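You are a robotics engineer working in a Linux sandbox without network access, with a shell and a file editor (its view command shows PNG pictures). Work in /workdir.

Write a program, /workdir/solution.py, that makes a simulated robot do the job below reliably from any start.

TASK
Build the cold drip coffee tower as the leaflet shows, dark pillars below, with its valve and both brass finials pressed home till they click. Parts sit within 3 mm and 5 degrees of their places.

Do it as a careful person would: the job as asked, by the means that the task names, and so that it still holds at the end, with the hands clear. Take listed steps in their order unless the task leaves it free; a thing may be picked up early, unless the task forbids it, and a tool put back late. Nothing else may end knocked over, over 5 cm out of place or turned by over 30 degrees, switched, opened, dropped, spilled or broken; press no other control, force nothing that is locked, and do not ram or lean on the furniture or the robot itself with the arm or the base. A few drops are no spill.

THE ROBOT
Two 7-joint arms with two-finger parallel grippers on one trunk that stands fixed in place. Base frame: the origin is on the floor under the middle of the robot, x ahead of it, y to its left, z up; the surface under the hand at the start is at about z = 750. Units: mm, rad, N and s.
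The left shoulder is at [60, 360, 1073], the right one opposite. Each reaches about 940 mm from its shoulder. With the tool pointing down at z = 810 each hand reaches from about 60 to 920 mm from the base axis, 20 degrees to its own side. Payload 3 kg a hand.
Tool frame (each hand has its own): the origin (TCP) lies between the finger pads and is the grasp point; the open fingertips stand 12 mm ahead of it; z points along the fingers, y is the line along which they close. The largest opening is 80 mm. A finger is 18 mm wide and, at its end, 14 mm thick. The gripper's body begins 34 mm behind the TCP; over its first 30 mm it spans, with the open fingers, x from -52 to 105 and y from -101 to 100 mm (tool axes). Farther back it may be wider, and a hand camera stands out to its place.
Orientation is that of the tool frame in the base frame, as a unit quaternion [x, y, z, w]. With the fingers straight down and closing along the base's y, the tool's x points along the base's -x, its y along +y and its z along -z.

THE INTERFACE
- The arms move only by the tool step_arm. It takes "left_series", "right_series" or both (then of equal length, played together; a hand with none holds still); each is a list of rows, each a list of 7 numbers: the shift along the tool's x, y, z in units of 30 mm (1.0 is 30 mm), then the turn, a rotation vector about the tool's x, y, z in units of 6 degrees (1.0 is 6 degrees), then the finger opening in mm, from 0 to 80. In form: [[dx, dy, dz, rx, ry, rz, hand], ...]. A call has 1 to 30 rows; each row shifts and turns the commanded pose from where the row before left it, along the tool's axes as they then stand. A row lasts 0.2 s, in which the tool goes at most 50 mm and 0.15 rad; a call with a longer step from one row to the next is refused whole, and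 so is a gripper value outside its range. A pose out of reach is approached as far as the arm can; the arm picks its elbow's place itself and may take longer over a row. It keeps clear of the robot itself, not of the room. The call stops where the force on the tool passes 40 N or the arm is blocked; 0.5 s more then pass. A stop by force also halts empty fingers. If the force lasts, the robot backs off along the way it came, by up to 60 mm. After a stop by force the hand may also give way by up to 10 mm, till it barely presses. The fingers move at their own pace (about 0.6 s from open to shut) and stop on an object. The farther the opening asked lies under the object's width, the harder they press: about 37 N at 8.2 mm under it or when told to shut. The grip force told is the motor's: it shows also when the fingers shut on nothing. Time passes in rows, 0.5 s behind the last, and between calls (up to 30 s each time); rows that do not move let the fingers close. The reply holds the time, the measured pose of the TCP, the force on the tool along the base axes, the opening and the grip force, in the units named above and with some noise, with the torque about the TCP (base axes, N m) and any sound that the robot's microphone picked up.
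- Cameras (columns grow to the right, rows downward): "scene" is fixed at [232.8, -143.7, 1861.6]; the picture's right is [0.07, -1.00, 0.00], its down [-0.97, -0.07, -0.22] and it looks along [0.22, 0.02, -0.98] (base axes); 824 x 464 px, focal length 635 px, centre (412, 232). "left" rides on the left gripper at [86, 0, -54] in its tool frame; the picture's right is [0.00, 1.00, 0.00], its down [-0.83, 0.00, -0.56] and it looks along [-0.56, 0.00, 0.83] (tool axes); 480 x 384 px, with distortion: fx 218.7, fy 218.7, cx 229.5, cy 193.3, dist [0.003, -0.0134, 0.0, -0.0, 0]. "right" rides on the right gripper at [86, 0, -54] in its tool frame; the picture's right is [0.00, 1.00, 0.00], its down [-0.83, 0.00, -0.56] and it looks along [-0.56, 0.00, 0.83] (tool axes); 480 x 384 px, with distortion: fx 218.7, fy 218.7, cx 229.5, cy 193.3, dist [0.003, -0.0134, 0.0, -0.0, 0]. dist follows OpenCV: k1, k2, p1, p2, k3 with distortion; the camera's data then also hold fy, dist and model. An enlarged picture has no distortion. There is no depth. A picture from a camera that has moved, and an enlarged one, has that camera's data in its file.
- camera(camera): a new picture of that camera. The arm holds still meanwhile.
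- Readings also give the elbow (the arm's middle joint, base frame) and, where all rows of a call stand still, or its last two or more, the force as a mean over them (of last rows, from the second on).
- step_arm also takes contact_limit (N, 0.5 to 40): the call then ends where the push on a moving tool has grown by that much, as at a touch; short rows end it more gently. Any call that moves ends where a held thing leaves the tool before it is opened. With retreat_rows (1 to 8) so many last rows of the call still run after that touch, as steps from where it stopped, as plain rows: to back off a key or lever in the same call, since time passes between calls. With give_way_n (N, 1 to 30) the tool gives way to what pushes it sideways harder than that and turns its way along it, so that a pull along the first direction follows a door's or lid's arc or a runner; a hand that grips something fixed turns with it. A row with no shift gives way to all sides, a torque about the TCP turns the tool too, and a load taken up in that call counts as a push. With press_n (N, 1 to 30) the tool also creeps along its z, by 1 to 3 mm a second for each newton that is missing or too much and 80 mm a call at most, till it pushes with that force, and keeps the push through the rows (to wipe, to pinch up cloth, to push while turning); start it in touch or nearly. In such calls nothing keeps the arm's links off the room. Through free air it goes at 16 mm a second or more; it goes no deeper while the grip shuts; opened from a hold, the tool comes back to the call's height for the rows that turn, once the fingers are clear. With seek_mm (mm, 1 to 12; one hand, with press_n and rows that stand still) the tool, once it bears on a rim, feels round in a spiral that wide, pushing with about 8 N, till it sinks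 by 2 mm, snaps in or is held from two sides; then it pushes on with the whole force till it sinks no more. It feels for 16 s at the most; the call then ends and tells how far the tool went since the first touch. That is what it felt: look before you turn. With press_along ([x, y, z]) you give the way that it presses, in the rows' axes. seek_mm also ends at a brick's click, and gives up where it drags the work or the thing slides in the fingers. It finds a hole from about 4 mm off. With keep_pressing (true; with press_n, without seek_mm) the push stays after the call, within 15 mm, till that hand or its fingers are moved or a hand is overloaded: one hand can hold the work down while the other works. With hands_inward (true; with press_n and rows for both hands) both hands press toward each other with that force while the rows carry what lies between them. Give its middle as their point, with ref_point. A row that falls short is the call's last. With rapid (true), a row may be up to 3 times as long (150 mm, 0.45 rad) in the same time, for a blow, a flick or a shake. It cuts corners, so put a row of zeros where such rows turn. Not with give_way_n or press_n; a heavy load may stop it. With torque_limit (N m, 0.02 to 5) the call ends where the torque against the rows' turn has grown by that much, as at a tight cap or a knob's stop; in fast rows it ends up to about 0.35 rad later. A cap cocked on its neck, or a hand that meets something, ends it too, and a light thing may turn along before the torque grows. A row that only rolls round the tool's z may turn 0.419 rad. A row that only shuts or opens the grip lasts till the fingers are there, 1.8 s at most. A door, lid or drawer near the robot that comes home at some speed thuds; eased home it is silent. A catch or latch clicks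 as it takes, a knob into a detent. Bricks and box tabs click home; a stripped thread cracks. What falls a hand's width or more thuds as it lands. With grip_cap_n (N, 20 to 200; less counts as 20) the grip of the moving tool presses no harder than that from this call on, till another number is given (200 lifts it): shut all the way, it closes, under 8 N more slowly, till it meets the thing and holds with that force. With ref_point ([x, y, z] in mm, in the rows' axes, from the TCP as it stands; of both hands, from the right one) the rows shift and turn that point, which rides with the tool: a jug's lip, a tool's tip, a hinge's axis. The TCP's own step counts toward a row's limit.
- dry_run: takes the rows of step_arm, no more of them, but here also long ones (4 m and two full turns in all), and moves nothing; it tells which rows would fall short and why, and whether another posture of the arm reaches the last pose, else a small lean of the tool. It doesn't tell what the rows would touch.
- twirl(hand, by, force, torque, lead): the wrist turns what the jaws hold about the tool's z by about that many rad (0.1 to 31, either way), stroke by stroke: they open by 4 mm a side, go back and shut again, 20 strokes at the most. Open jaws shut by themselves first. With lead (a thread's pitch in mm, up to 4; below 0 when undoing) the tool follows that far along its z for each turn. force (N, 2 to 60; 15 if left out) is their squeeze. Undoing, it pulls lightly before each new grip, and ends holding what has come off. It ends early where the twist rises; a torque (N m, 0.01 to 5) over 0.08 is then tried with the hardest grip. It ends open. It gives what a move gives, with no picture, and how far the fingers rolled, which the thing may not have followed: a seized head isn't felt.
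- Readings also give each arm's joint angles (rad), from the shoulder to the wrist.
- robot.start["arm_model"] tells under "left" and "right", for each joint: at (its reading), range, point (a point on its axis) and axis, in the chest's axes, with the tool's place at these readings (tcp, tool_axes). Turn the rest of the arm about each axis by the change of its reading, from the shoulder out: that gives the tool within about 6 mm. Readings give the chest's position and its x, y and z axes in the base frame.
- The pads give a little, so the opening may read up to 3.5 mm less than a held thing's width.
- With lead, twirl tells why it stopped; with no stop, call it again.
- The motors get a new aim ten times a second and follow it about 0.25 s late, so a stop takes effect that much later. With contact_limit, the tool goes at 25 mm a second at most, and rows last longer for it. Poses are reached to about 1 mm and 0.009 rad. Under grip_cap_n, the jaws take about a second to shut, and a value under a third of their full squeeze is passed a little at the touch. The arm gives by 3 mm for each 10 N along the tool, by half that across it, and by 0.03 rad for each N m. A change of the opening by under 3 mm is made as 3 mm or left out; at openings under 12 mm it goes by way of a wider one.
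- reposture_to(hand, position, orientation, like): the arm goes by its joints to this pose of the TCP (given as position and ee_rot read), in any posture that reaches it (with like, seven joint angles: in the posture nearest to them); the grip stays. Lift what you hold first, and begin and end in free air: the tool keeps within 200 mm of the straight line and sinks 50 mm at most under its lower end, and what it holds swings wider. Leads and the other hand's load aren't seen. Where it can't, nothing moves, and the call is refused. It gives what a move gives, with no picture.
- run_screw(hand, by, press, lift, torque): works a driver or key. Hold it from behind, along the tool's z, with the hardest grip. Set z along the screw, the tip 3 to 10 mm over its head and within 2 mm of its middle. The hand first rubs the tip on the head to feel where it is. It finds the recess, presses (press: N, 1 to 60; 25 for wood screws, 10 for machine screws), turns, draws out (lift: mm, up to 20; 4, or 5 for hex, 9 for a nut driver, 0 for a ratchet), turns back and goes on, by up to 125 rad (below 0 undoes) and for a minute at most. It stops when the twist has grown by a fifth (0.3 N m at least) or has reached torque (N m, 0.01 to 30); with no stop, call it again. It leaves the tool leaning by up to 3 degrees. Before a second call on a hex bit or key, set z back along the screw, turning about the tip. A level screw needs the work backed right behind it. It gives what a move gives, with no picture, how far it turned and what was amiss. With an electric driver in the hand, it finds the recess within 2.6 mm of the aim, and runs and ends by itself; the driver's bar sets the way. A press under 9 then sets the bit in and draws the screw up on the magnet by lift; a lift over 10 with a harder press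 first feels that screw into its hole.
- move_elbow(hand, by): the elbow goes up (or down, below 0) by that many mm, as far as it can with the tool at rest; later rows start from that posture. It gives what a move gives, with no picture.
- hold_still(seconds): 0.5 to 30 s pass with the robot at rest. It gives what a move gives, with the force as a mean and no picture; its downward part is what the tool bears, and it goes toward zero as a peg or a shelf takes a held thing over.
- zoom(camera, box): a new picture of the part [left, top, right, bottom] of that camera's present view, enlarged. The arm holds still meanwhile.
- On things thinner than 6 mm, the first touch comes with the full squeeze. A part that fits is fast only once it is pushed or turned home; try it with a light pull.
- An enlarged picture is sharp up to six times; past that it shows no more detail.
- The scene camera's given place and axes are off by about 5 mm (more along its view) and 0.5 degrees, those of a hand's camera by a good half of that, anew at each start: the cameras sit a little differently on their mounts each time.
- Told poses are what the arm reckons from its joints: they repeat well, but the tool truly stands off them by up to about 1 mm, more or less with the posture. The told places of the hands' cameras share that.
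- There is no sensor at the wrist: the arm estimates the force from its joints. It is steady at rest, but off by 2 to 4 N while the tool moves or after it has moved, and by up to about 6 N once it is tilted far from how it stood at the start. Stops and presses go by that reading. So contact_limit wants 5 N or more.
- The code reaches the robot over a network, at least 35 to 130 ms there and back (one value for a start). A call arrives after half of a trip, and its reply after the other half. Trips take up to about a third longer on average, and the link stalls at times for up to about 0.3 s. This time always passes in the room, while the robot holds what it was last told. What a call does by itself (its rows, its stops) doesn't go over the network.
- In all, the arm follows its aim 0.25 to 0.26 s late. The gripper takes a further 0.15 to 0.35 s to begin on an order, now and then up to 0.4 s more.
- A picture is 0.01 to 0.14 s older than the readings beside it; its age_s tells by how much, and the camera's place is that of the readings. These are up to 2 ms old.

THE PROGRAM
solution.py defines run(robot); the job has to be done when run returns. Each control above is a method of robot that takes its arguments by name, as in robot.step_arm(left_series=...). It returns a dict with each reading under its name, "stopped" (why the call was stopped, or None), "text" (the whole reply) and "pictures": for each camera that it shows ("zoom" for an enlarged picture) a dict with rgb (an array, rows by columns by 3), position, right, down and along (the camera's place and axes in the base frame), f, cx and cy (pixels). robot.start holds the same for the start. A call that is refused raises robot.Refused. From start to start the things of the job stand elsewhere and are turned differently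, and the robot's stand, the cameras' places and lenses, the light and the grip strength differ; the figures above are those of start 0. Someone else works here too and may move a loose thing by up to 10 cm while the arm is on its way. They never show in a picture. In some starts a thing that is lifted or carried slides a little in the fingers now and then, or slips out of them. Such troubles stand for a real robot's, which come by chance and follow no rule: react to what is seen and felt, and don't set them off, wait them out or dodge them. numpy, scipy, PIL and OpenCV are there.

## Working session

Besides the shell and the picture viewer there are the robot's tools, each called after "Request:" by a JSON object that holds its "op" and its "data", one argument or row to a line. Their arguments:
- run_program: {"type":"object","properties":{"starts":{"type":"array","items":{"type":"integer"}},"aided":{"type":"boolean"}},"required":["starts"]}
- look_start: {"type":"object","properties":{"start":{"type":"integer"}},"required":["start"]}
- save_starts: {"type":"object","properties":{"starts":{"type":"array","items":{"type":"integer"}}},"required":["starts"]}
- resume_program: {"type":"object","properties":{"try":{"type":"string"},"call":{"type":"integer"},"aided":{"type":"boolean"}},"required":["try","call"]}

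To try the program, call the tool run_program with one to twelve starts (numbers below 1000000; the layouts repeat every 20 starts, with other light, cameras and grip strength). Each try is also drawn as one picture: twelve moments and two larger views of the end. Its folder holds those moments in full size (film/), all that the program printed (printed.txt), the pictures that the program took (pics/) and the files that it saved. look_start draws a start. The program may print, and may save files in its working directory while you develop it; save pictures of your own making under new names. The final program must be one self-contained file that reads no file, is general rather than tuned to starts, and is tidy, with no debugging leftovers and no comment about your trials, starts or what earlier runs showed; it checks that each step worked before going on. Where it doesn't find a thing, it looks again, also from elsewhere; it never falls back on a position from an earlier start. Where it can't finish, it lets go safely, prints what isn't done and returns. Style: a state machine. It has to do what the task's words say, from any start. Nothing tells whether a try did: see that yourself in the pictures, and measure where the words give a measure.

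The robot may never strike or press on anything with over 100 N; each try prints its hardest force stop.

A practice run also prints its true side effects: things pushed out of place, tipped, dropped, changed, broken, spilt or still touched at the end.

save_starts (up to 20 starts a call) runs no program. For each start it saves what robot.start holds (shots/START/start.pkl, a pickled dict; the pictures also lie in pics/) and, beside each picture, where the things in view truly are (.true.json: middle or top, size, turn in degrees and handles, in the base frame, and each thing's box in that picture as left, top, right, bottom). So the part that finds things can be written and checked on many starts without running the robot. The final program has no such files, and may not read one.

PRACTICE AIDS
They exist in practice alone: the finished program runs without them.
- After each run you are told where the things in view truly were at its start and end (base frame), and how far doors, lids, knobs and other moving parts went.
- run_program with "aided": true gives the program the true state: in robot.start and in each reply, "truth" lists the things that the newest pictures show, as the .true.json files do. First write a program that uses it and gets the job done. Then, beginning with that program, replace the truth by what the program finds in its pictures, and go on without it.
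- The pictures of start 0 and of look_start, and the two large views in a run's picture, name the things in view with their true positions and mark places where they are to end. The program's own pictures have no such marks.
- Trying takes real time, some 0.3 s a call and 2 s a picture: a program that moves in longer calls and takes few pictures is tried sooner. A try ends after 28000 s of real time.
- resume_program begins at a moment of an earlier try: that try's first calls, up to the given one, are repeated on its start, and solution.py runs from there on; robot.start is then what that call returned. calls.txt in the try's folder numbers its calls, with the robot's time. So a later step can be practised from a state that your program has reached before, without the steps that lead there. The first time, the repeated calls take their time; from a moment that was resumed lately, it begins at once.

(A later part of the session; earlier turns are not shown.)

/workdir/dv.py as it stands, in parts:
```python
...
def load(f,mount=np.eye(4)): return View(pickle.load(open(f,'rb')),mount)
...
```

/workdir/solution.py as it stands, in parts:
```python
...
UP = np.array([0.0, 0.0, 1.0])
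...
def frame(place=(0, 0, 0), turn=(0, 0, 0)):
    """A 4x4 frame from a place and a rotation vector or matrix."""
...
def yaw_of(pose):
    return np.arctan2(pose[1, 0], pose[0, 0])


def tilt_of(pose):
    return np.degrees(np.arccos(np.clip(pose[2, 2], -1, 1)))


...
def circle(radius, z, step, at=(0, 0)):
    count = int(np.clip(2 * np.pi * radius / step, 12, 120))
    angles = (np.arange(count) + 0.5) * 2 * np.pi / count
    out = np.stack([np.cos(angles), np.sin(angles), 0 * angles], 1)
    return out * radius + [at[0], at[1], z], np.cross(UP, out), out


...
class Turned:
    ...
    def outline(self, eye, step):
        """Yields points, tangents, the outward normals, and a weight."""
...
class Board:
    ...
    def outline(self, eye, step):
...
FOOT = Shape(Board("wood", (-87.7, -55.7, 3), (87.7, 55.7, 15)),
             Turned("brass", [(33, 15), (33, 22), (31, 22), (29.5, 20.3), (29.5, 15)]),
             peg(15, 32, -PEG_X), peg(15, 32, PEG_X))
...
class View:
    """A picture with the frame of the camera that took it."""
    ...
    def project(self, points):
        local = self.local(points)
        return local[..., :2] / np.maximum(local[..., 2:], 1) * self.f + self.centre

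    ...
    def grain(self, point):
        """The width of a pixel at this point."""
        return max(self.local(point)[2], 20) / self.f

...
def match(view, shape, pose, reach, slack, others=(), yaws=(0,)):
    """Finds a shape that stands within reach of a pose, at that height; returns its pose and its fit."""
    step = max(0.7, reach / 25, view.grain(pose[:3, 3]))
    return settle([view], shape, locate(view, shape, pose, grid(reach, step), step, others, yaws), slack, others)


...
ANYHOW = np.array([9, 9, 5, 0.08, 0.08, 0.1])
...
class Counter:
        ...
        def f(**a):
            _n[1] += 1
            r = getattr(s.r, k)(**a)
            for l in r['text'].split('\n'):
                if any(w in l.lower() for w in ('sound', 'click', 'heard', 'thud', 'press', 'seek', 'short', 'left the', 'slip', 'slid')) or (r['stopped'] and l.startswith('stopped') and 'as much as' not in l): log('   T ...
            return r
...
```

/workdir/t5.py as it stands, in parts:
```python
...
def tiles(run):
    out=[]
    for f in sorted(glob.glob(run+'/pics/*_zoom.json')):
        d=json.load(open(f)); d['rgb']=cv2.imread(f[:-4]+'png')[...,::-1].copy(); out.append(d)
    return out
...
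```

Request:
{"op": "run_program", "data": {
  "starts": [35,28,32,22,21,37]
}}

```text
start 35: the program ran to its end; ended at 701 s after 510 calls; force stops 0; side effects: none; picture: runs/021_start35/film.png
truly, at the start (base frame, mm): drip tower foot middle [500.0, 55.0, 766.0], turned -90.0 degrees; tower deck middle [445.0, 440.0, 766.0], turned -88.0 degrees; tower deck middle [361.0, 437.0, 766.0], turned -88.0 degrees; long dark pillar middle [453.0, 324.0, 812.0], turned -88.0 degrees; long dark pillar middle [455.0, 260.0, 812.0], turned -88.0 degrees; short pale pillar middle [387.0, 322.0, 802.0], turned -88.0 degrees; short pale pillar middle [389.0, 258.0, 802.0], turned -88.0 degrees; white drip spreader middle [314.0, 259.0, 762.0], turned -88.0 degrees; glass carafe middle [435.0, -125.0, 786.0], turned -90.0 degrees; black drip catcher middle [331.0, -126.0, 762.0], turned -90.0 degrees; glass brew cylinder middle [436.0, -225.0, 782.0], turned -90.0 degrees; steel coffee filter middle [332.0, -226.0, 778.0], turned -90.0 degrees; glass water tank middle [436.0, -329.0, 785.0], turned -90.0 degrees; wooden tank cover middle [332.0, -330.0, 765.0], turned -90.0 degrees; brass finial middle [294.0, 485.0, 767.0], turned -88.0 degrees; brass finial middle [295.0, 423.0, 767.0], turned -88.0 degrees
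truly, at the end (base frame, mm): drip tower foot middle [500.0, 55.0, 766.0], turned -90.0 degrees; tower deck middle [500.0, 54.0, 863.0], turned -90.0 degrees; tower deck middle [500.0, 49.0, 957.0], turned -90.0 degrees; long dark pillar middle [500.0, -7.0, 824.0], turned -86.0 degrees; long dark pillar middle [500.0, 117.0, 824.0], turned -25.0 degrees; short pale pillar middle [500.0, -10.0, 917.0], turned -88.0 degrees; short pale pillar middle [500.0, 117.0, 916.0], turned -58.0 degrees; white drip spreader middle [499.0, 55.0, 920.0], turned -73.0 degrees; glass carafe middle [499.0, 55.0, 798.0], turned -87.0 degrees; black drip catcher middle [499.0, 55.0, 831.0], turned -59.0 degrees; glass brew cylinder middle [500.0, 54.0, 882.0], turned -86.0 degrees; steel coffee filter middle [499.0, 55.0, 894.0], turned -87.0 degrees; glass water tank middle [436.0, -331.0, 785.0], turned -89.0 degrees; wooden tank cover middle [332.0, -332.0, 765.0], turned -89.0 degrees; brass finial middle [294.0, 485.0, 767.0], turned -88.0 degrees; brass finial middle [295.0, 423.0, 767.0], turned -88.0 degrees
Step 4: the dark pillar does not go home.
Step 4: the dark pillar sits askew.
Step 9: the fingers don't get down to the drip spreader.
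Step 9: a move was stopped (stopped in row 6 (left hand): the force on the tool changed by as much as was asked; the commanded pose now lies on the row's line, as far along as the tool got).
Step 9: the drip spreader does not go home.
Step 11: the pale pillar does not go home.
Step 12: the deck does not go home.
Step 12: the deck slipped out of the fingers.
The deck is not to be found.
Not done: deck, finial, finial, water tank, valve, tank cover.

start 28: the program ran to its end; ended at 721 s after 452 calls; force stops 1, the hardest at 40 N; side effects: none; picture: runs/021_start28/film.png
truly, at the start (base frame, mm): drip tower foot middle [506.0, -1.0, 766.0], turned -112.0 degrees; tower deck middle [463.0, 378.0, 766.0], turned -90.0 degrees; tower deck middle [379.0, 378.0, 766.0], turned -90.0 degrees; long dark pillar middle [467.0, 262.0, 812.0], turned -90.0 degrees; long dark pillar middle [467.0, 198.0, 812.0], turned -90.0 degrees; short pale pillar middle [401.0, 262.0, 802.0], turned -90.0 degrees; short pale pillar middle [401.0, 198.0, 802.0], turned -90.0 degrees; white drip spreader middle [327.0, 202.0, 762.0], turned -90.0 degrees; glass carafe middle [434.0, -239.0, 786.0], turned -92.0 degrees; black drip catcher middle [330.0, -236.0, 762.0], turned -92.0 degrees; glass brew cylinder middle [431.0, -339.0, 782.0], turned -92.0 degrees; steel coffee filter middle [327.0, -336.0, 778.0], turned -92.0 degrees; glass water tank middle [428.0, -443.0, 785.0], turned -92.0 degrees; wooden tank cover middle [324.0, -440.0, 765.0], turned -92.0 degrees; brass finial middle [313.0, 366.0, 767.0], turned -90.0 degrees; brass drip valve middle [327.0, 266.0, 797.0], turned -90.0 degrees
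truly, at the end (base frame, mm): drip tower foot middle [506.0, -1.0, 766.0], turned -112.0 degrees; tower deck middle [506.0, -1.0, 863.0], turned -112.0 degrees; tower deck middle [507.0, -2.0, 945.0], turned -112.0 degrees; long dark pillar middle [483.0, -59.0, 824.0], turned -93.0 degrees; long dark pillar middle [529.0, 56.0, 824.0], turned -57.0 degrees; short pale pillar middle [483.0, -59.0, 916.0], turned -87.0 degrees; short pale pillar middle [529.0, 56.0, 916.0], turned -60.0 degrees; white drip spreader middle [506.0, 0.0, 920.0], turned -133.0 degrees; glass carafe middle [506.0, -2.0, 798.0], turned -89.0 degrees; black drip catcher middle [505.0, -2.0, 831.0], turned -119.0 degrees; glass brew cylinder middle [506.0, -1.0, 882.0], turned -92.0 degrees; steel coffee filter middle [506.0, -1.0, 894.0], turned -92.0 degrees; glass water tank middle [508.0, -1.0, 967.0], turned -89.0 degrees; wooden tank cover middle [507.0, -1.0, 1002.0], turned -95.0 degrees; brass finial middle [483.0, -59.0, 963.0], turned -87.0 degrees; brass finial middle [529.0, 56.0, 963.0], turned -115.0 degrees
The tower is built.

start 32: the program ran to its end; ended at 405 s after 249 calls; force stops 0; side effects: none; picture: runs/021_start32/film.png
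truly, at the start (base frame, mm): drip tower foot middle [711.0, -49.0, 766.0], turned -104.0 degrees; tower deck middle [644.0, 325.0, 766.0], turned -87.0 degrees; tower deck middle [560.0, 320.0, 766.0], turned -87.0 degrees; long dark pillar middle [654.0, 209.0, 812.0], turned -87.0 degrees; long dark pillar middle [658.0, 145.0, 812.0], turned -87.0 degrees; short pale pillar middle [588.0, 205.0, 802.0], turned -87.0 degrees; short pale pillar middle [592.0, 142.0, 802.0], turned -87.0 degrees; white drip spreader middle [518.0, 141.0, 762.0], turned -87.0 degrees; glass carafe middle [635.0, -235.0, 786.0], turned -91.0 degrees; black drip catcher middle [531.0, -233.0, 762.0], turned -91.0 degrees; glass brew cylinder middle [634.0, -335.0, 782.0], turned -91.0 degrees; steel coffee filter middle [530.0, -333.0, 778.0], turned -91.0 degrees; glass water tank middle [632.0, -439.0, 785.0], turned -91.0 degrees; wooden tank cover middle [528.0, -437.0, 765.0], turned -91.0 degrees; brass finial middle [491.0, 366.0, 767.0], turned -87.0 degrees; brass finial middle [495.0, 304.0, 767.0], turned -87.0 degrees
truly, at the end (base frame, mm): drip tower foot middle [711.0, -49.0, 766.0], turned -104.0 degrees; tower deck middle [711.0, -49.0, 863.0], turned -104.0 degrees; tower deck middle [560.0, 320.0, 766.0], turned -87.0 degrees; long dark pillar middle [696.0, -109.0, 824.0], turned -84.0 degrees; long dark pillar middle [726.0, 11.0, 824.0], turned -57.0 degrees; short pale pillar middle [588.0, 205.0, 802.0], turned -87.0 degrees; short pale pillar middle [592.0, 142.0, 802.0], turned -87.0 degrees; white drip spreader middle [518.0, 141.0, 762.0], turned -87.0 degrees; glass carafe middle [711.0, -50.0, 798.0], turned -75.0 degrees; black drip catcher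 middle [711.0, -50.0, 831.0], turned -118.0 degrees; glass brew cylinder middle [634.0, -335.0, 782.0], turned -91.0 degrees; steel coffee filter middle [530.0, -333.0, 778.0], turned -91.0 degrees; glass water tank middle [632.0, -439.0, 785.0], turned -91.0 degrees; wooden tank cover middle [528.0, -437.0, 765.0], turned -91.0 degrees; brass finial middle [491.0, 366.0, 767.0], turned -87.0 degrees; brass finial middle [495.0, 304.0, 767.0], turned -87.0 degrees
Step 1: the foot is not where it was.
Step 2: the carafe is not where it was.
Step 7: a move was stopped (the arm fell short).
Step 7: a move was stopped (the arm fell short).
Step 7: a move was stopped (the arm fell short).
Step 7: a move was stopped (the arm fell short).
Step 7: a move was stopped (the arm fell short).
Step 7: a move was stopped (the arm fell short).
Step 7: a move was stopped (the arm fell short).
Step 7: a move was stopped (the arm fell short).
Not done: brew cylinder, coffee filter, drip spreader, pale pillar, pale pillar, deck, finial, finial, water tank, valve, tank cover.

start 22: the program ran to its end; ended at 604 s after 424 calls; force stops 0; side effects: none; picture: runs/021_start22/film.png
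truly, at the start (base frame, mm): drip tower foot middle [649.0, -49.0, 766.0], turned 2.0 degrees; tower deck middle [599.0, 406.0, 766.0], turned -89.0 degrees; tower deck middle [515.0, 404.0, 766.0], turned -89.0 degrees; long dark pillar middle [606.0, 290.0, 812.0], turned -89.0 degrees; long dark pillar middle [607.0, 226.0, 812.0], turned -89.0 degrees; short pale pillar middle [540.0, 288.0, 802.0], turned -89.0 degrees; short pale pillar middle [541.0, 224.0, 802.0], turned -89.0 degrees; white drip spreader middle [467.0, 226.0, 762.0], turned -89.0 degrees; glass carafe middle [590.0, -199.0, 786.0], turned -88.0 degrees; black drip catcher middle [486.0, -202.0, 762.0], turned -88.0 degrees; glass brew cylinder middle [593.0, -299.0, 782.0], turned -88.0 degrees; steel coffee filter middle [489.0, -302.0, 778.0], turned -88.0 degrees; glass water tank middle [595.0, -403.0, 785.0], turned -88.0 degrees; wooden tank cover middle [491.0, -406.0, 765.0], turned -88.0 degrees; brass finial middle [448.0, 452.0, 767.0], turned -89.0 degrees; brass finial middle [449.0, 390.0, 767.0], turned -89.0 degrees
truly, at the end (base frame, mm): drip tower foot middle [649.0, -49.0, 766.0], turned 2.0 degrees; tower deck middle [649.0, -50.0, 863.0], turned -178.0 degrees; tower deck middle [649.0, -49.0, 945.0], turned -178.0 degrees; long dark pillar middle [587.0, -51.0, 824.0], turned -87.0 degrees; long dark pillar middle [711.0, -47.0, 824.0], turned -56.0 degrees; short pale pillar middle [587.0, -52.0, 916.0], turned -91.0 degrees; short pale pillar middle [711.0, -48.0, 916.0], turned -59.0 degrees; white drip spreader middle [648.0, -50.0, 920.0], turned -134.0 degrees; glass carafe middle [648.0, -49.0, 798.0], turned -86.0 degrees; black drip catcher middle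 [648.0, -48.0, 831.0], turned -62.0 degrees; glass brew cylinder middle [649.0, -50.0, 882.0], turned -89.0 degrees; steel coffee filter middle [649.0, -50.0, 894.0], turned -88.0 degrees; glass water tank middle [649.0, -49.0, 967.0], turned -90.0 degrees; wooden tank cover middle [649.0, -48.0, 1002.0], turned -88.0 degrees; brass finial middle [587.0, -52.0, 963.0], turned -89.0 degrees; brass finial middle [711.0, -48.0, 963.0], turned -63.0 degrees
Step 7: the brew cylinder is not where it was.
The tower is built.

start 21: the program ran to its end; ended at 668 s after 438 calls; force stops 0; side effects: none; picture: runs/021_start21/film.png
truly, at the start (base frame, mm): drip tower foot middle [511.0, -105.0, 766.0], turned -98.0 degrees; tower deck middle [463.0, 278.0, 766.0], turned -90.0 degrees; tower deck middle [379.0, 278.0, 766.0], turned -90.0 degrees; long dark pillar middle [467.0, 162.0, 812.0], turned -90.0 degrees; long dark pillar middle [467.0, 98.0, 812.0], turned -90.0 degrees; short pale pillar middle [401.0, 162.0, 802.0], turned -90.0 degrees; short pale pillar middle [401.0, 98.0, 802.0], turned -90.0 degrees; white drip spreader middle [327.0, 102.0, 762.0], turned -90.0 degrees; glass carafe middle [432.0, -284.0, 786.0], turned -87.0 degrees; black drip catcher middle [328.0, -289.0, 762.0], turned -87.0 degrees; glass brew cylinder middle [437.0, -383.0, 782.0], turned -87.0 degrees; steel coffee filter middle [333.0, -389.0, 778.0], turned -87.0 degrees; glass water tank middle [442.0, -487.0, 785.0], turned -87.0 degrees; wooden tank cover middle [338.0, -492.0, 765.0], turned -87.0 degrees; brass drip valve middle [327.0, 166.0, 797.0], turned -90.0 degrees; opened yoghurt bottle middle [715.0, 200.0, 799.0], turned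 80.0 degrees
truly, at the end (base frame, mm): drip tower foot middle [511.0, -105.0, 766.0], turned -98.0 degrees; tower deck middle [511.0, -105.0, 863.0], turned -98.0 degrees; tower deck middle [511.0, -105.0, 945.0], turned -98.0 degrees; long dark pillar middle [502.0, -166.0, 824.0], turned -90.0 degrees; long dark pillar middle [520.0, -44.0, 824.0], turned -57.0 degrees; short pale pillar middle [502.0, -166.0, 916.0], turned -93.0 degrees; short pale pillar middle [520.0, -44.0, 916.0], turned -123.0 degrees; white drip spreader middle [511.0, -106.0, 920.0], turned -135.0 degrees; glass carafe middle [511.0, -105.0, 798.0], turned -87.0 degrees; black drip catcher middle [511.0, -105.0, 831.0], turned -120.0 degrees; glass brew cylinder middle [512.0, -105.0, 882.0], turned -90.0 degrees; steel coffee filter middle [511.0, -105.0, 894.0], turned -86.0 degrees; glass water tank middle [512.0, -105.0, 967.0], turned -84.0 degrees; wooden tank cover middle [512.0, -105.0, 1002.0], turned -87.0 degrees; brass finial middle [502.0, -166.0, 963.0], turned -93.0 degrees; brass finial middle [520.0, -44.0, 963.0], turned -63.0 degrees
The tower is built.

start 37: the program ran to its end; ended at 660 s after 432 calls; force stops 0; side effects: none; picture: runs/021_start37/film.png
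truly, at the start (base frame, mm): drip tower foot middle [508.0, 49.0, 766.0], turned -108.0 degrees; tower deck middle [463.0, 428.0, 766.0], turned -90.0 degrees; tower deck middle [379.0, 428.0, 766.0], turned -90.0 degrees; long dark pillar middle [467.0, 312.0, 812.0], turned -90.0 degrees; long dark pillar middle [467.0, 248.0, 812.0], turned -90.0 degrees; short pale pillar middle [401.0, 312.0, 802.0], turned -90.0 degrees; short pale pillar middle [401.0, 248.0, 802.0], turned -90.0 degrees; white drip spreader middle [327.0, 252.0, 762.0], turned -90.0 degrees; glass carafe middle [432.0, -142.0, 786.0], turned -91.0 degrees; black drip catcher middle [328.0, -139.0, 762.0], turned -91.0 degrees; glass brew cylinder middle [429.0, -242.0, 782.0], turned -91.0 degrees; steel coffee filter middle [325.0, -239.0, 778.0], turned -91.0 degrees; glass water tank middle [426.0, -346.0, 785.0], turned -91.0 degrees; wooden tank cover middle [322.0, -343.0, 765.0], turned -91.0 degrees; brass finial middle [313.0, 478.0, 767.0], turned -90.0 degrees; brass finial middle [313.0, 416.0, 767.0], turned -90.0 degrees
truly, at the end (base frame, mm): drip tower foot middle [508.0, 49.0, 766.0], turned -108.0 degrees; tower deck middle [508.0, 49.0, 863.0], turned -108.0 degrees; tower deck middle [508.0, 49.0, 945.0], turned -108.0 degrees; long dark pillar middle [489.0, -10.0, 824.0], turned -90.0 degrees; long dark pillar middle [527.0, 108.0, 824.0], turned -63.0 degrees; short pale pillar middle [489.0, -10.0, 916.0], turned -88.0 degrees; short pale pillar middle [527.0, 108.0, 916.0], turned -57.0 degrees; white drip spreader middle [508.0, 48.0, 920.0], turned -71.0 degrees; glass carafe middle [508.0, 49.0, 798.0], turned -74.0 degrees; black drip catcher middle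 [508.0, 49.0, 831.0], turned -122.0 degrees; glass brew cylinder middle [508.0, 49.0, 882.0], turned -89.0 degrees; steel coffee filter middle [509.0, 48.0, 894.0], turned -94.0 degrees; glass water tank middle [509.0, 48.0, 967.0], turned -94.0 degrees; wooden tank cover middle [508.0, 48.0, 1002.0], turned -91.0 degrees; brass finial middle [489.0, -10.0, 963.0], turned -87.0 degrees; brass finial middle [527.0, 108.0, 963.0], turned -119.0 degrees
Step 2: the carafe is not where it was.
Step 9: a move was stopped (stopped in row 6 (left hand): the force on the tool changed by as much as was asked; the commanded pose now lies on the row's line, as far along as the tool got).
The tower is built.
```

```bash
cd /workdir; python sm.py runs/021_* | grep -v " lean " | cut -c1-190; grep -h pressed runs/021_*/log.txt | grep True | awk '{printf "%s ",$3}'
```

```text
runs/021_start21 snaps 3 | worst: hover 0.80(filter) both 0.82(filter) low 0.80(filter) held 0.79(spreader) board 0.83(cylinder) check 0.83(spreader) guide 0.79(filter)
     finial [344] touch [-1.18 -0.06 0.01]
runs/021_start22 snaps 3 | worst: hover 0.14(cylinder) both 0.73(spreader) low 0.81(spreader) held 0.77(finial) board 0.74(cylinder) check 0.76(cylinder) guide 0.79(valve)
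     deck [144] held 0.92 [-1.53 0.31 -0.57] [0.21 0.27 1.01] 53.80
     cylinder [161] SETBACK the brew cylinder is not where it was
     filter [214] check 0.90 [-0.02 -0.22 -1.68] 0.51
     deck [304] check 0.94 [ 0.73 -0.11 -1.67] 0.58
runs/021_start28 snaps 3 | worst: hover 0.49(valve) both 0.47(valve) low 0.83(spreader) held 0.81(finial) board 0.82(catcher) check 0.80(spreader) guide 0.83(filter)
     deck [175] rim [1.26 0.34] [ 0.81 0.7 24.29] [ 0.7 -0.6 1.4] STOP
     deck [177] rim [0.34 1.26] [-0.45 0.99 24.58] [ 0.4 -1.1 2.6] STOP
     deck [179] rim [-0.92 0.92] [-1.15 1.47 24.39] [ 2.7 -0.4 0.1] STOP
     deck [181] rim [-1.26 -0.34] [-2.35 -0.43 19.29] [ 1.9 -1. 2.4] 
     finial [356] TEXT stopped in row 1 (left hand): the force on the tool passed its limit at 40 N (the readings are from after the stop);
runs/021_start32 snaps 0 | worst: hover 0.33(carafe) both 0.87(carafe) low 0.82(carafe) held 0.67(carafe) board 0.85(carafe) check 0.88(carafe) guide 0.88(catcher)
      [49] SETBACK the foot is not where it was
     carafe [114] SETBACK the carafe is not where it was
     catcher [155] held 0.71 [ 0.04 -1.55 -0.16] [-0.48 0.28 0. ] 48.90
     cylinder [234] TEXT left hand out of reach, approached as far as the arm can: row 5 (row 5: the arm is stretched; short by 30.0 mm and 0
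     cylinder [235] TEXT left hand out of reach, approached as far as the arm can: row 2 (row 2: the arm is stretched; short by 8.0 mm and 0.
     cylinder [236] TEXT left hand out of reach, approached as far as the arm can: row 1 (row 1: the arm is stretched; short by 26.0 mm and 0
     cylinder [237] TEXT left hand out of reach, approached as far as the arm can: row 2 (row 2: the arm is stretched; short by 8.0 mm and 0.
     cylinder [238] TEXT left hand out of reach, approached as far as the arm can: row 1 (row 1: the arm is stretched; short by 19.0 mm and 0
     cylinder [239] TEXT left hand out of reach, approached as far as the arm can: row 2 (row 2: the arm is stretched; short by 9.0 mm and 0.
     cylinder [240] TEXT left hand out of reach, approached as far as the arm can: row 1 (row 1: the arm is stretched; short by 27.0 mm and 0
     cylinder [241] TEXT left hand out of reach, approached as far as the arm can: row 2 (row 2: the arm is stretched; short by 8.0 mm and 0.
     cylinder [242] TEXT left hand out of reach, approached as far as the arm can: row 1 (row 1: the arm is stretched; short by 19.0 mm and 0
     cylinder [243] TEXT left hand out of reach, approached as far as the arm can: row 2 (row 2: the arm is stretched; short by 9.0 mm and 0.
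     cylinder [244] TEXT left hand out of reach, approached as far as the arm can: row 1 (row 1: the arm is stretched; short by 16.0 mm and 0
runs/021_start35 snaps 0 | worst: hover 0.74(pale) both 0.65(pale) low 0.75(pale) held 0.66(deck) board 0.59(dark) check 0.78(spreader) guide 0.30(deck)
     dark [111] SETBACK the dark pillar does not go home
     dark [125] check 0.89 [-1.66 0.15 3.12] 0.85
     dark [127] check 0.95 [-2.5 -0.56 2.92] 1.17
     dark [129] check 0.89 [-1.95 0.44 3.58] 0.52
     dark [129] SETBACK the dark pillar sits askew
     dark [150] check 0.91 [-0.9 0.14 1.9 ] 1.00
     deck [181] held 0.93 [ 1.64 -0.3 0.15] [-0. 0.28 -1.04] 53.30
     deck [190] rim [1.26 0.34] [ 1.97 0.63 19.64] [-0.5 -0.3 0.4] 
     cylinder [220] check 0.92 [ 0.6 0.33 -1.98] 0.33
     spreader [248] touch [ 1.71 0.81 21.46]
     spreader [248] SETBACK the fingers don't get down to the drip spreader
runs/021_start37 snaps 3 | worst: hover 0.41(carafe) both 0.76(spreader) low 0.86(filter) held 0.86(spreader) board 0.85(cylinder) check 0.80(spreader) guide 0.86(spreader)
     carafe [51] SETBACK the carafe is not where it was
22 22 16 16 16 16 30 30 30 22 22 16 
```

```bash
cd /workdir; grep -hE "\] (left|right) " runs/021_*/log.txt; sed 's/  */ /g' runs/021_start35/log.txt | awk '/== dark/{c++} c>=1' | head -24 | cut -c1-130;  sed 's/  */ /g' runs/021_start35/log.txt | grep view
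```

```text
[56] right 6 [ 511.08 -104.7   750.14] [-1.5  -0.6  -0.09] [ 0.11 -0.03 -0.07]
[69] left 6 [ 510.45 -104.94  750.86] [-1.18 -3.01  1.44] [ 0.08  0.38 -0.05]
[34] right 6 [648.36 -48.94 749.93] [-1.4  -0.21 -0.47] [ 0.13  0.17 -0.04]
[47] left 6 [648.78 -49.67 750.17] [-1.33  1.14 -1.66] [ 0.23  0.35 -0.04]
[56] right 6 [506.67  -1.82 750.12] [ 0.77  0.85 -2.  ] [-0.08  0.46 -0.08]
[69] left 6 [508.01   1.71 751.93] [-5.76 -0.97 -4.43] [-0.32  0.61 -0.67]
[101] right 5 [709.39 -50.04 749.68] [ 1.97  5.26 -0.67] [ 0.4   0.06 -0.  ]
[110] left 4 [711.27 -48.7  750.47] [-1.49  0.71  2.21] [-0.19  0.04  0.18]
[34] right 6 [499.87  55.19 749.3 ] [ 1.86  2.67 -1.29] [ 0.09 -0.11  0.46]
[47] left 6 [500.38  56.64 752.01] [-5.04  6.12  2.83] [ 0.8   1.03 -1.97]
[34] right 6 [507.86  49.57 750.22] [-0.04 -1.34  0.3 ] [-0.39  0.14 -0.06]
[47] left 6 [507.64  48.35 751.26] [ 0.21 -0.25 -2.76] [ 0.08 -0.06 -0.14]
[91] == dark pillar left -30.00 0.00 -0.00
[94] hover 0.88 [ 4.48 -1.28 2.17]
[96] both 0.87 [-1.11 0.33 1.91] 0.88 [-1.8 0.61 2.85] 0.51
[98] low 0.86 [ 0.7 -0.09 -0.26] err [-0.2 -0.31 1.46]
[99] width 19.50 22 [-0.6 -0.8 1. ]
[102] held 0.89 [ 0.42 -0.18 -0.03] [-0.73 0.38 0. ] 19.50
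[103] board 0.59 [ 3.44 -2.44 1.89] 0.71
[107] rim [0. 0.] [-0.25 0.49 12.41] [0.1 1.3 0.7] 
[108] at 3 [-0.65 0.29 3.51] [1.3 1. 1. ] 
[109] at -3 [-0.64 0.3 2.41] [-0.4 1.2 1.7] STOP
[111] pressed 10 [0.23 0.57 2.61] [0.9 1.5 3.8] False
[111] SETBACK the dark pillar does not go home
[114] held 0.86 [ 1.4 0.04 -0.02] [-0.2 0.85 0. ] 19.50
[115] board 0.71 [-1.63 0.35 2.59] 1.07
[119] rim [0. 0.] [ 0.2 0.46 12.46] [-0.8 1.6 -0.3] 
[120] at 3 [ 0.32 -0.37 2.85] [-0.1 2.3 1.1] 
[121] at -3 [ 0.8 -0.54 -0.04] [0.5 0.7 5.6] 
[125] check 0.89 [-1.66 0.15 3.12] 0.85
[127] check 0.95 [-2.5 -0.56 2.92] 1.17
[129] check 0.89 [-1.95 0.44 3.58] 0.52
[129] SETBACK the dark pillar sits askew
[129] == dark pillar left -30.00 0.00 0.00
[131] hover 0.90 [-1.19 0.54 0.77]
[133] both 0.74 [ 0.93 -0.13 -0.8 ] 0.76 [ 1.17 -0.2 -1.81] 0.97
[24] view 0.94 [ 3.96 1.14 -3.12]
[26] view 0.86 [ 1.5 -0.4 -3.03]
[28] view 0.88 [-0.15 -0.8 -2.41]
[30] view 0.94 [-2.35 0.8 -2.56]
[32] view 0.71 [-1.75 3.9 -0.5 ]
[34] view 0.66 [-2.24 -1.7 0.48]
[37] view 0.64 [-0.36 -0.13 0.44]
[39] view 0.65 [-2.07 6.24 1.26]
[41] view 0.57 [-0.18 -0.28 0.27]
[43] view 0.60 [-1.68 -1.65 0.17]
[45] view 0.59 [ 1.15 -6.48 0.23]
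[47] view 0.65 [4.08 2.35 0.31]
```

```bash
cd /workdir; cat > lp.py <<'E'
# load the pictures of a run by the dev call number
import json,glob,cv2,numpy as np,pickle
import solution as S
from solution import *
def pics(run):
    calls=[l.split() for l in open(run+'/calls.txt') if l[0].isdigit()]
    nums=[int(c[0]) for c in calls if c[3]=='zoom']
    fs=sorted(glob.glob(run+'/pics/*_zoom.json'),key=lambda f:int(f.split('/')[-1].split('_')[0]))
    assert len(fs)==len(nums),(len(fs),len(nums))
    return dict(zip(nums,fs))
def pic(f):
    d=json.load(open(f)); d['rgb']=cv2.imread(f[:-4]+'png')[...,::-1].copy(); return d
def draw(view,shape,pose,others=(),txt=''):
    im=view.rgb.astype('u1')[...,::-1].copy()
    p,t,_,w,_=shape.outline(pose,view.eye,max(.8,5*view.grain(pose[:3,3])),others)
    for (u,v),k in zip(view.project(p),w):
        if -9<u<3000 and -9<v<3000: cv2.circle(im,(int(u*16),int(v*16)),12,(0,255,0) if k>.9 else (255,0,255),-1,cv2.LINE_AA,4)
    im=im[::-1,::-1].copy(); cv2.putText(im,txt,(3,14),0,.5,(0,0,255),1)
    return im
def sheet(ims,cols,out='v/a.png',sc=1):
    h=max(i.shape[0] for i in ims);w=max(i.shape[1] for i in ims)
    W=np.zeros((h*((len(ims)+cols-1)//cols),w*cols,3),np.uint8)
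    for k,im in enumerate(ims): W[k//cols*h:k//cols*h+im.shape[0],k%cols*w:k%cols*w+im.shape[1]]=im
    cv2.imwrite(out,cv2.resize(W,None,fx=sc,fy=sc,interpolation=cv2.INTER_AREA))
E
python - <<'E'
from lp import *
P=pics('runs/021_start35'); ims=[]
for n in (37,39,41,43,45,47):
    v=View(pic(P[n]),np.eye(4))
    pose,fit=match(v,FOOT,frame((500,55,750),UP*np.radians(-90)),15,ANYHOW,yaws=np.radians([-3,0,3]))
    print(n,fit,pose[:3,3],tilt_of(pose),np.degrees(yaw_of(pose)))
    ims.append(draw(v,FOOT,pose,txt=str(n)))
sheet(ims,3)
E
```

```text
37 0.6418554076815041 [499.66  59.43 749.35] 1.2986280813627726 -89.66074974297557
39 0.6509524890667697 [497.37  61.3  751.2 ] 1.6173428927929385 -89.71462666282243
41 0.6242330476350841 [497.4   60.57 751.64] 3.2359989352914345 -89.80952107902922
43 0.5922172990293845 [495.55  59.42 750.1 ] 0.8332868194335494 -89.80168230077712
45 0.5992769909265464 [497.06  53.18 749.34] 1.826321296517181 -89.53066187328581
47 0.630394384096632 [501.65  60.91 749.55] 0.39243175120099116 -89.57687393670419
```

View /workdir/v/a.png

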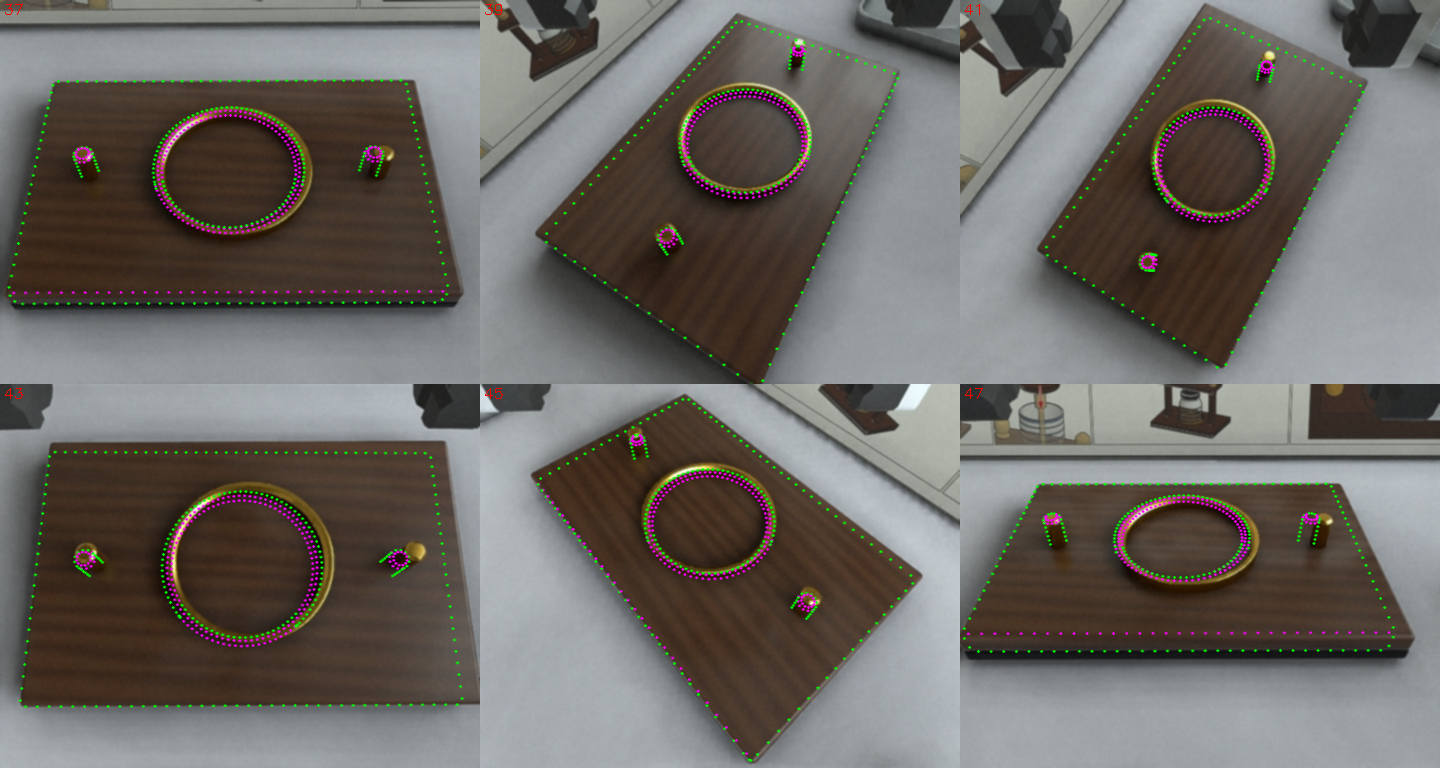

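```bash
cd /workdir; for r in 32 37 22; do echo $r; grep -E "found (carafe|brew|foot)|SETBACK the (foot|carafe|brew)|hover 0.[0-4]|view 0.[0-5]" runs/021_start$r/log.txt | sed 's/  */ /g' | tr '\n' ';' | cut -c1-900; echo; done; grep -E "found valve|hover 0.[0-4]|both 0.[0-4]" runs/021_start28/log.txt; grep -A8 "== deck" runs/021_start32/log.txt | head -3;  grep "TEXT" runs/021_start32/log.txt | head -3 | cut -c100-300; grep -B4 -A8 "40 N" runs/021_start28/log.txt | cut -c1-250; grep -hB3 -A3 "Step 9\|was stopped" runs/021_start37/log.txt | cut -c1-300
```

```text
32
[22] found brew cylinder 0.87 [ 630.74 -338.71 754. ];[22] found carafe 0.74 [ 633.67 -239.85 754. ];[44] found foot 0.89 [708.37 -53.03 750. ];[44] found brew cylinder 0.87 [ 630.74 -338.71 754. ];[44] found carafe 0.76 [ 631.28 -240.02 754. ];[48] view 0.53 [ 1.74 -3.81 -0.45];[49] SETBACK the foot is not where it was;[91] found foot 0.85 [708.22 -52.95 750. ];[113] hover 0.33 [-19.92 -20.41 -0.23];[114] SETBACK the carafe is not where it was;[124] found carafe 0.78 [ 588.44 -284.46 754. ];

37
[22] found foot 0.89 [506.47 49.44 750. ];[22] found carafe 0.84 [ 430.21 -142.25 754. ];[22] found brew cylinder 0.84 [ 428.57 -241.79 754. ];[50] hover 0.41 [-4.83 -8.17 -0.55];[51] SETBACK the carafe is not where it was;[61] found carafe 0.87 [ 404.44 -147.8 754. ];

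22
[22] found brew cylinder 0.85 [ 593.23 -300.42 754. ];[22] found foot 0.84 [651.14 -50.33 750. ];[22] found carafe 0.83 [ 590.44 -200.57 754. ];[160] hover 0.14 [-8.89 3.09 0.05];[161] SETBACK the brew cylinder is not where it was;[171] found brew cylinder 0.81 [ 602.15 -207.61 754. ];

[22]   found valve 0.89 [331.22 271.08 754.  ]
[44]   found valve 0.89 [331.22 271.08 754.  ]
[402] hover 0.49 [  0.6  -16.1   -0.23]
[404] both 0.47 [ 0.12  0.25 -0.69] 0.90 [ 0.89  4.61 -0.66] 4.03
[210] == deck left 3.26 0.00 -13.93
[212] hover 0.97 [ 3.35 -2.34  0.37]
[214] both 0.94 [ 0.08 -0.   -0.46] 0.94 [ 0.12  0.   -0.5 ] 0.18
retched; short by 30.0 mm and 0.0 rad) [[698.5, -96.5, 1053.1]]
retched; short by 8.0 mm and 0.0 rad) [[696.9, -95.2, 1058.3]]
retched; short by 26.0 mm and 0.0 rad) [[695.3, -94.8, 1063.6]]
[349] == finial left -0.00 15.00 0.00
[351] hover 0.92 [-2.31 -3.27 -1.44]
[353] both 0.90 [ 0.15 -0.19 -0.25] 0.89 [ 0.35  0.04 -0.11] 1.74
[355] low 0.97 [ 0.08 -0.46 -0.08] err [-1.31 -1.19 -0.13]
[356]    TEXT stopped in row 1 (left hand): the force on the tool passed its limit at 40 N (the readings are from after the stop); the commanded pose is now the measured one [[315.0, 430.4, 775.7]]
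[356] width 20.10 21 [ 0.2 -1.9  2.5]
[359] held 0.81 [-0.51  0.56 -0.9 ] [-0.02 -0.79 -0.01] 20.10
[360] board 0.88 [-1.77  1.57  0.93] 0.07
[361] guide 0.83 [-0.22 -0.75  0.01] [-0.31 -1.01 -0.13]
[365]  rim [0. 0.] [0.05 0.44 9.18] [ 3.1 -1.   2.7] 
[366]  at 3 [-0.35  0.94  2.98] [ 1.3 -0.2  2.7] 
[367]  at -3 [-0.11  0.25  0.68] [ 1.8 -1.1  8. ] 
[369]  pressed 16 [-0.2   0.04  0.38] [2.9 0.4 8.4] False
[214] check 0.89 [ 1.31 -0.5  -0.61] 0.65
[214] == drip spreader left -0.00 10.00 0.00
[217] hover 0.81 [-1.94 -0.4   0.47]
[218] SETBACK a move was stopped (stopped in row 6 (left hand): the force on the tool changed by as much as was asked; the commanded pose now lies on the row's line, as far along as the tool got)
[219] == drip spreader left -15.00 10.00 0.00
[221] hover 0.81 [-2.21 -0.89  0.49]
[223] both 0.76 [-0.01  0.28  0.26] 0.76 [-0.08  0.34  0.36] 0.21
```

```bash
cd /workdir; sed 's/  */ /g' runs/021_start35/log.txt | awk '/== deck/{c++} c>=2' | head -32 | cut -c1-140 | tail -28; grep -h -A1 "pressed 2" runs/021_start28/log.txt | sed 's/  */ /g' | head
```

```text
[347] == deck left 2.04 10.00 2.31
[349] hover 0.90 [6.08 0.24 5.46]
[351] both 0.93 [-0.39 -0.4 0.9 ] 0.94 [-0.53 -0.46 1.08] 1.02
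[353] low 0.95 [ 0.59 -0.08 0.19] err [-2.55 -0.11 -1.43]
[354] width 53.30 56.30 [-0.9 -1. 0.5]
[357] held 0.66 [ 4.44 -0.24 0.94] [ 0.2 -1.79 -1.51] 53.30
[358] board 0.92 [ 0.66 -0.01 0.61] 0.20
[359] guide 0.96 [ 1.03 -0.32 -0. ] [ 0.75 0.44 -0. ]
[360] guide 0.83 [0.06 0.33 0.01] [0.4 0.19 0.01]
[364] rim [0. 0.] [ 0.1 -0.6 21.15] [-1.2 -0.5 5.6] 
[366] rim [1.26 0.34] [ 1.78 0.15 20.96] [ 0.2 -1.2 5.3] 
[367] at 3 [ 2.07 -0.11 12.68] [-0.1 -0.7 0.8] STOP
[367] at -3 [ 2.07 -0.11 12.68] [-0.1 -0.7 0.8] STOP
[369] pressed 10 [ 2.17 -0.19 4.12] [ 0.3 -0.5 1.8] False
[369] SETBACK the deck does not go home
[372] held 0.66 [ 0.78 -0.28 -4.45] [-1.77 6.01 -0.22] 53.30
[373] board 0.92 [ 0.23 0.04 -0.2 ] -0.09
[374] guide 0.96 [-0.04 -0.17 -0.01] [ 0.71 0.27 -0.01]
[375] guide 0.85 [-0.1 -0.12 0.01] [0.3 0.07 0.02]
[379] rim [0. 0.] [ 0.59 -0.02 20.61] [-0.4 -2.2 3.9] 
[380] TEXT stopped in row 5 (left hand): the held thing left the tool; the commanded pose is now the measured one [[500.6, 5.8, 968.7]]
[380] at 3 [ 1.04 -0.75 10.54] [-0.8 -0.2 1.9] STOP
[380] at -3 [ 1.04 -0.75 10.54] [-0.8 -0.2 1.9] STOP
[382] SETBACK the deck slipped out of the fingers
[343] pressed 22 [ 0.61 -0.1 0.55] [ 1.7 -1.8 10.7] False
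[344] TEXT heard: snap [[532.6, 55.7, 972.8]]
--
[371] pressed 22 [ 0.5 -0.35 0.38] [ 2.9 -1.4 12.2] False
[372] TEXT heard: snap [[486.1, -59.8, 966.9]]
--
[421] pressed 22 [ 1.31 -0.2 3.61] [ 2.6 -0.8 10.2] False
[422] TEXT heard: snap [[508.9, -0.5, 1019.6]]
```

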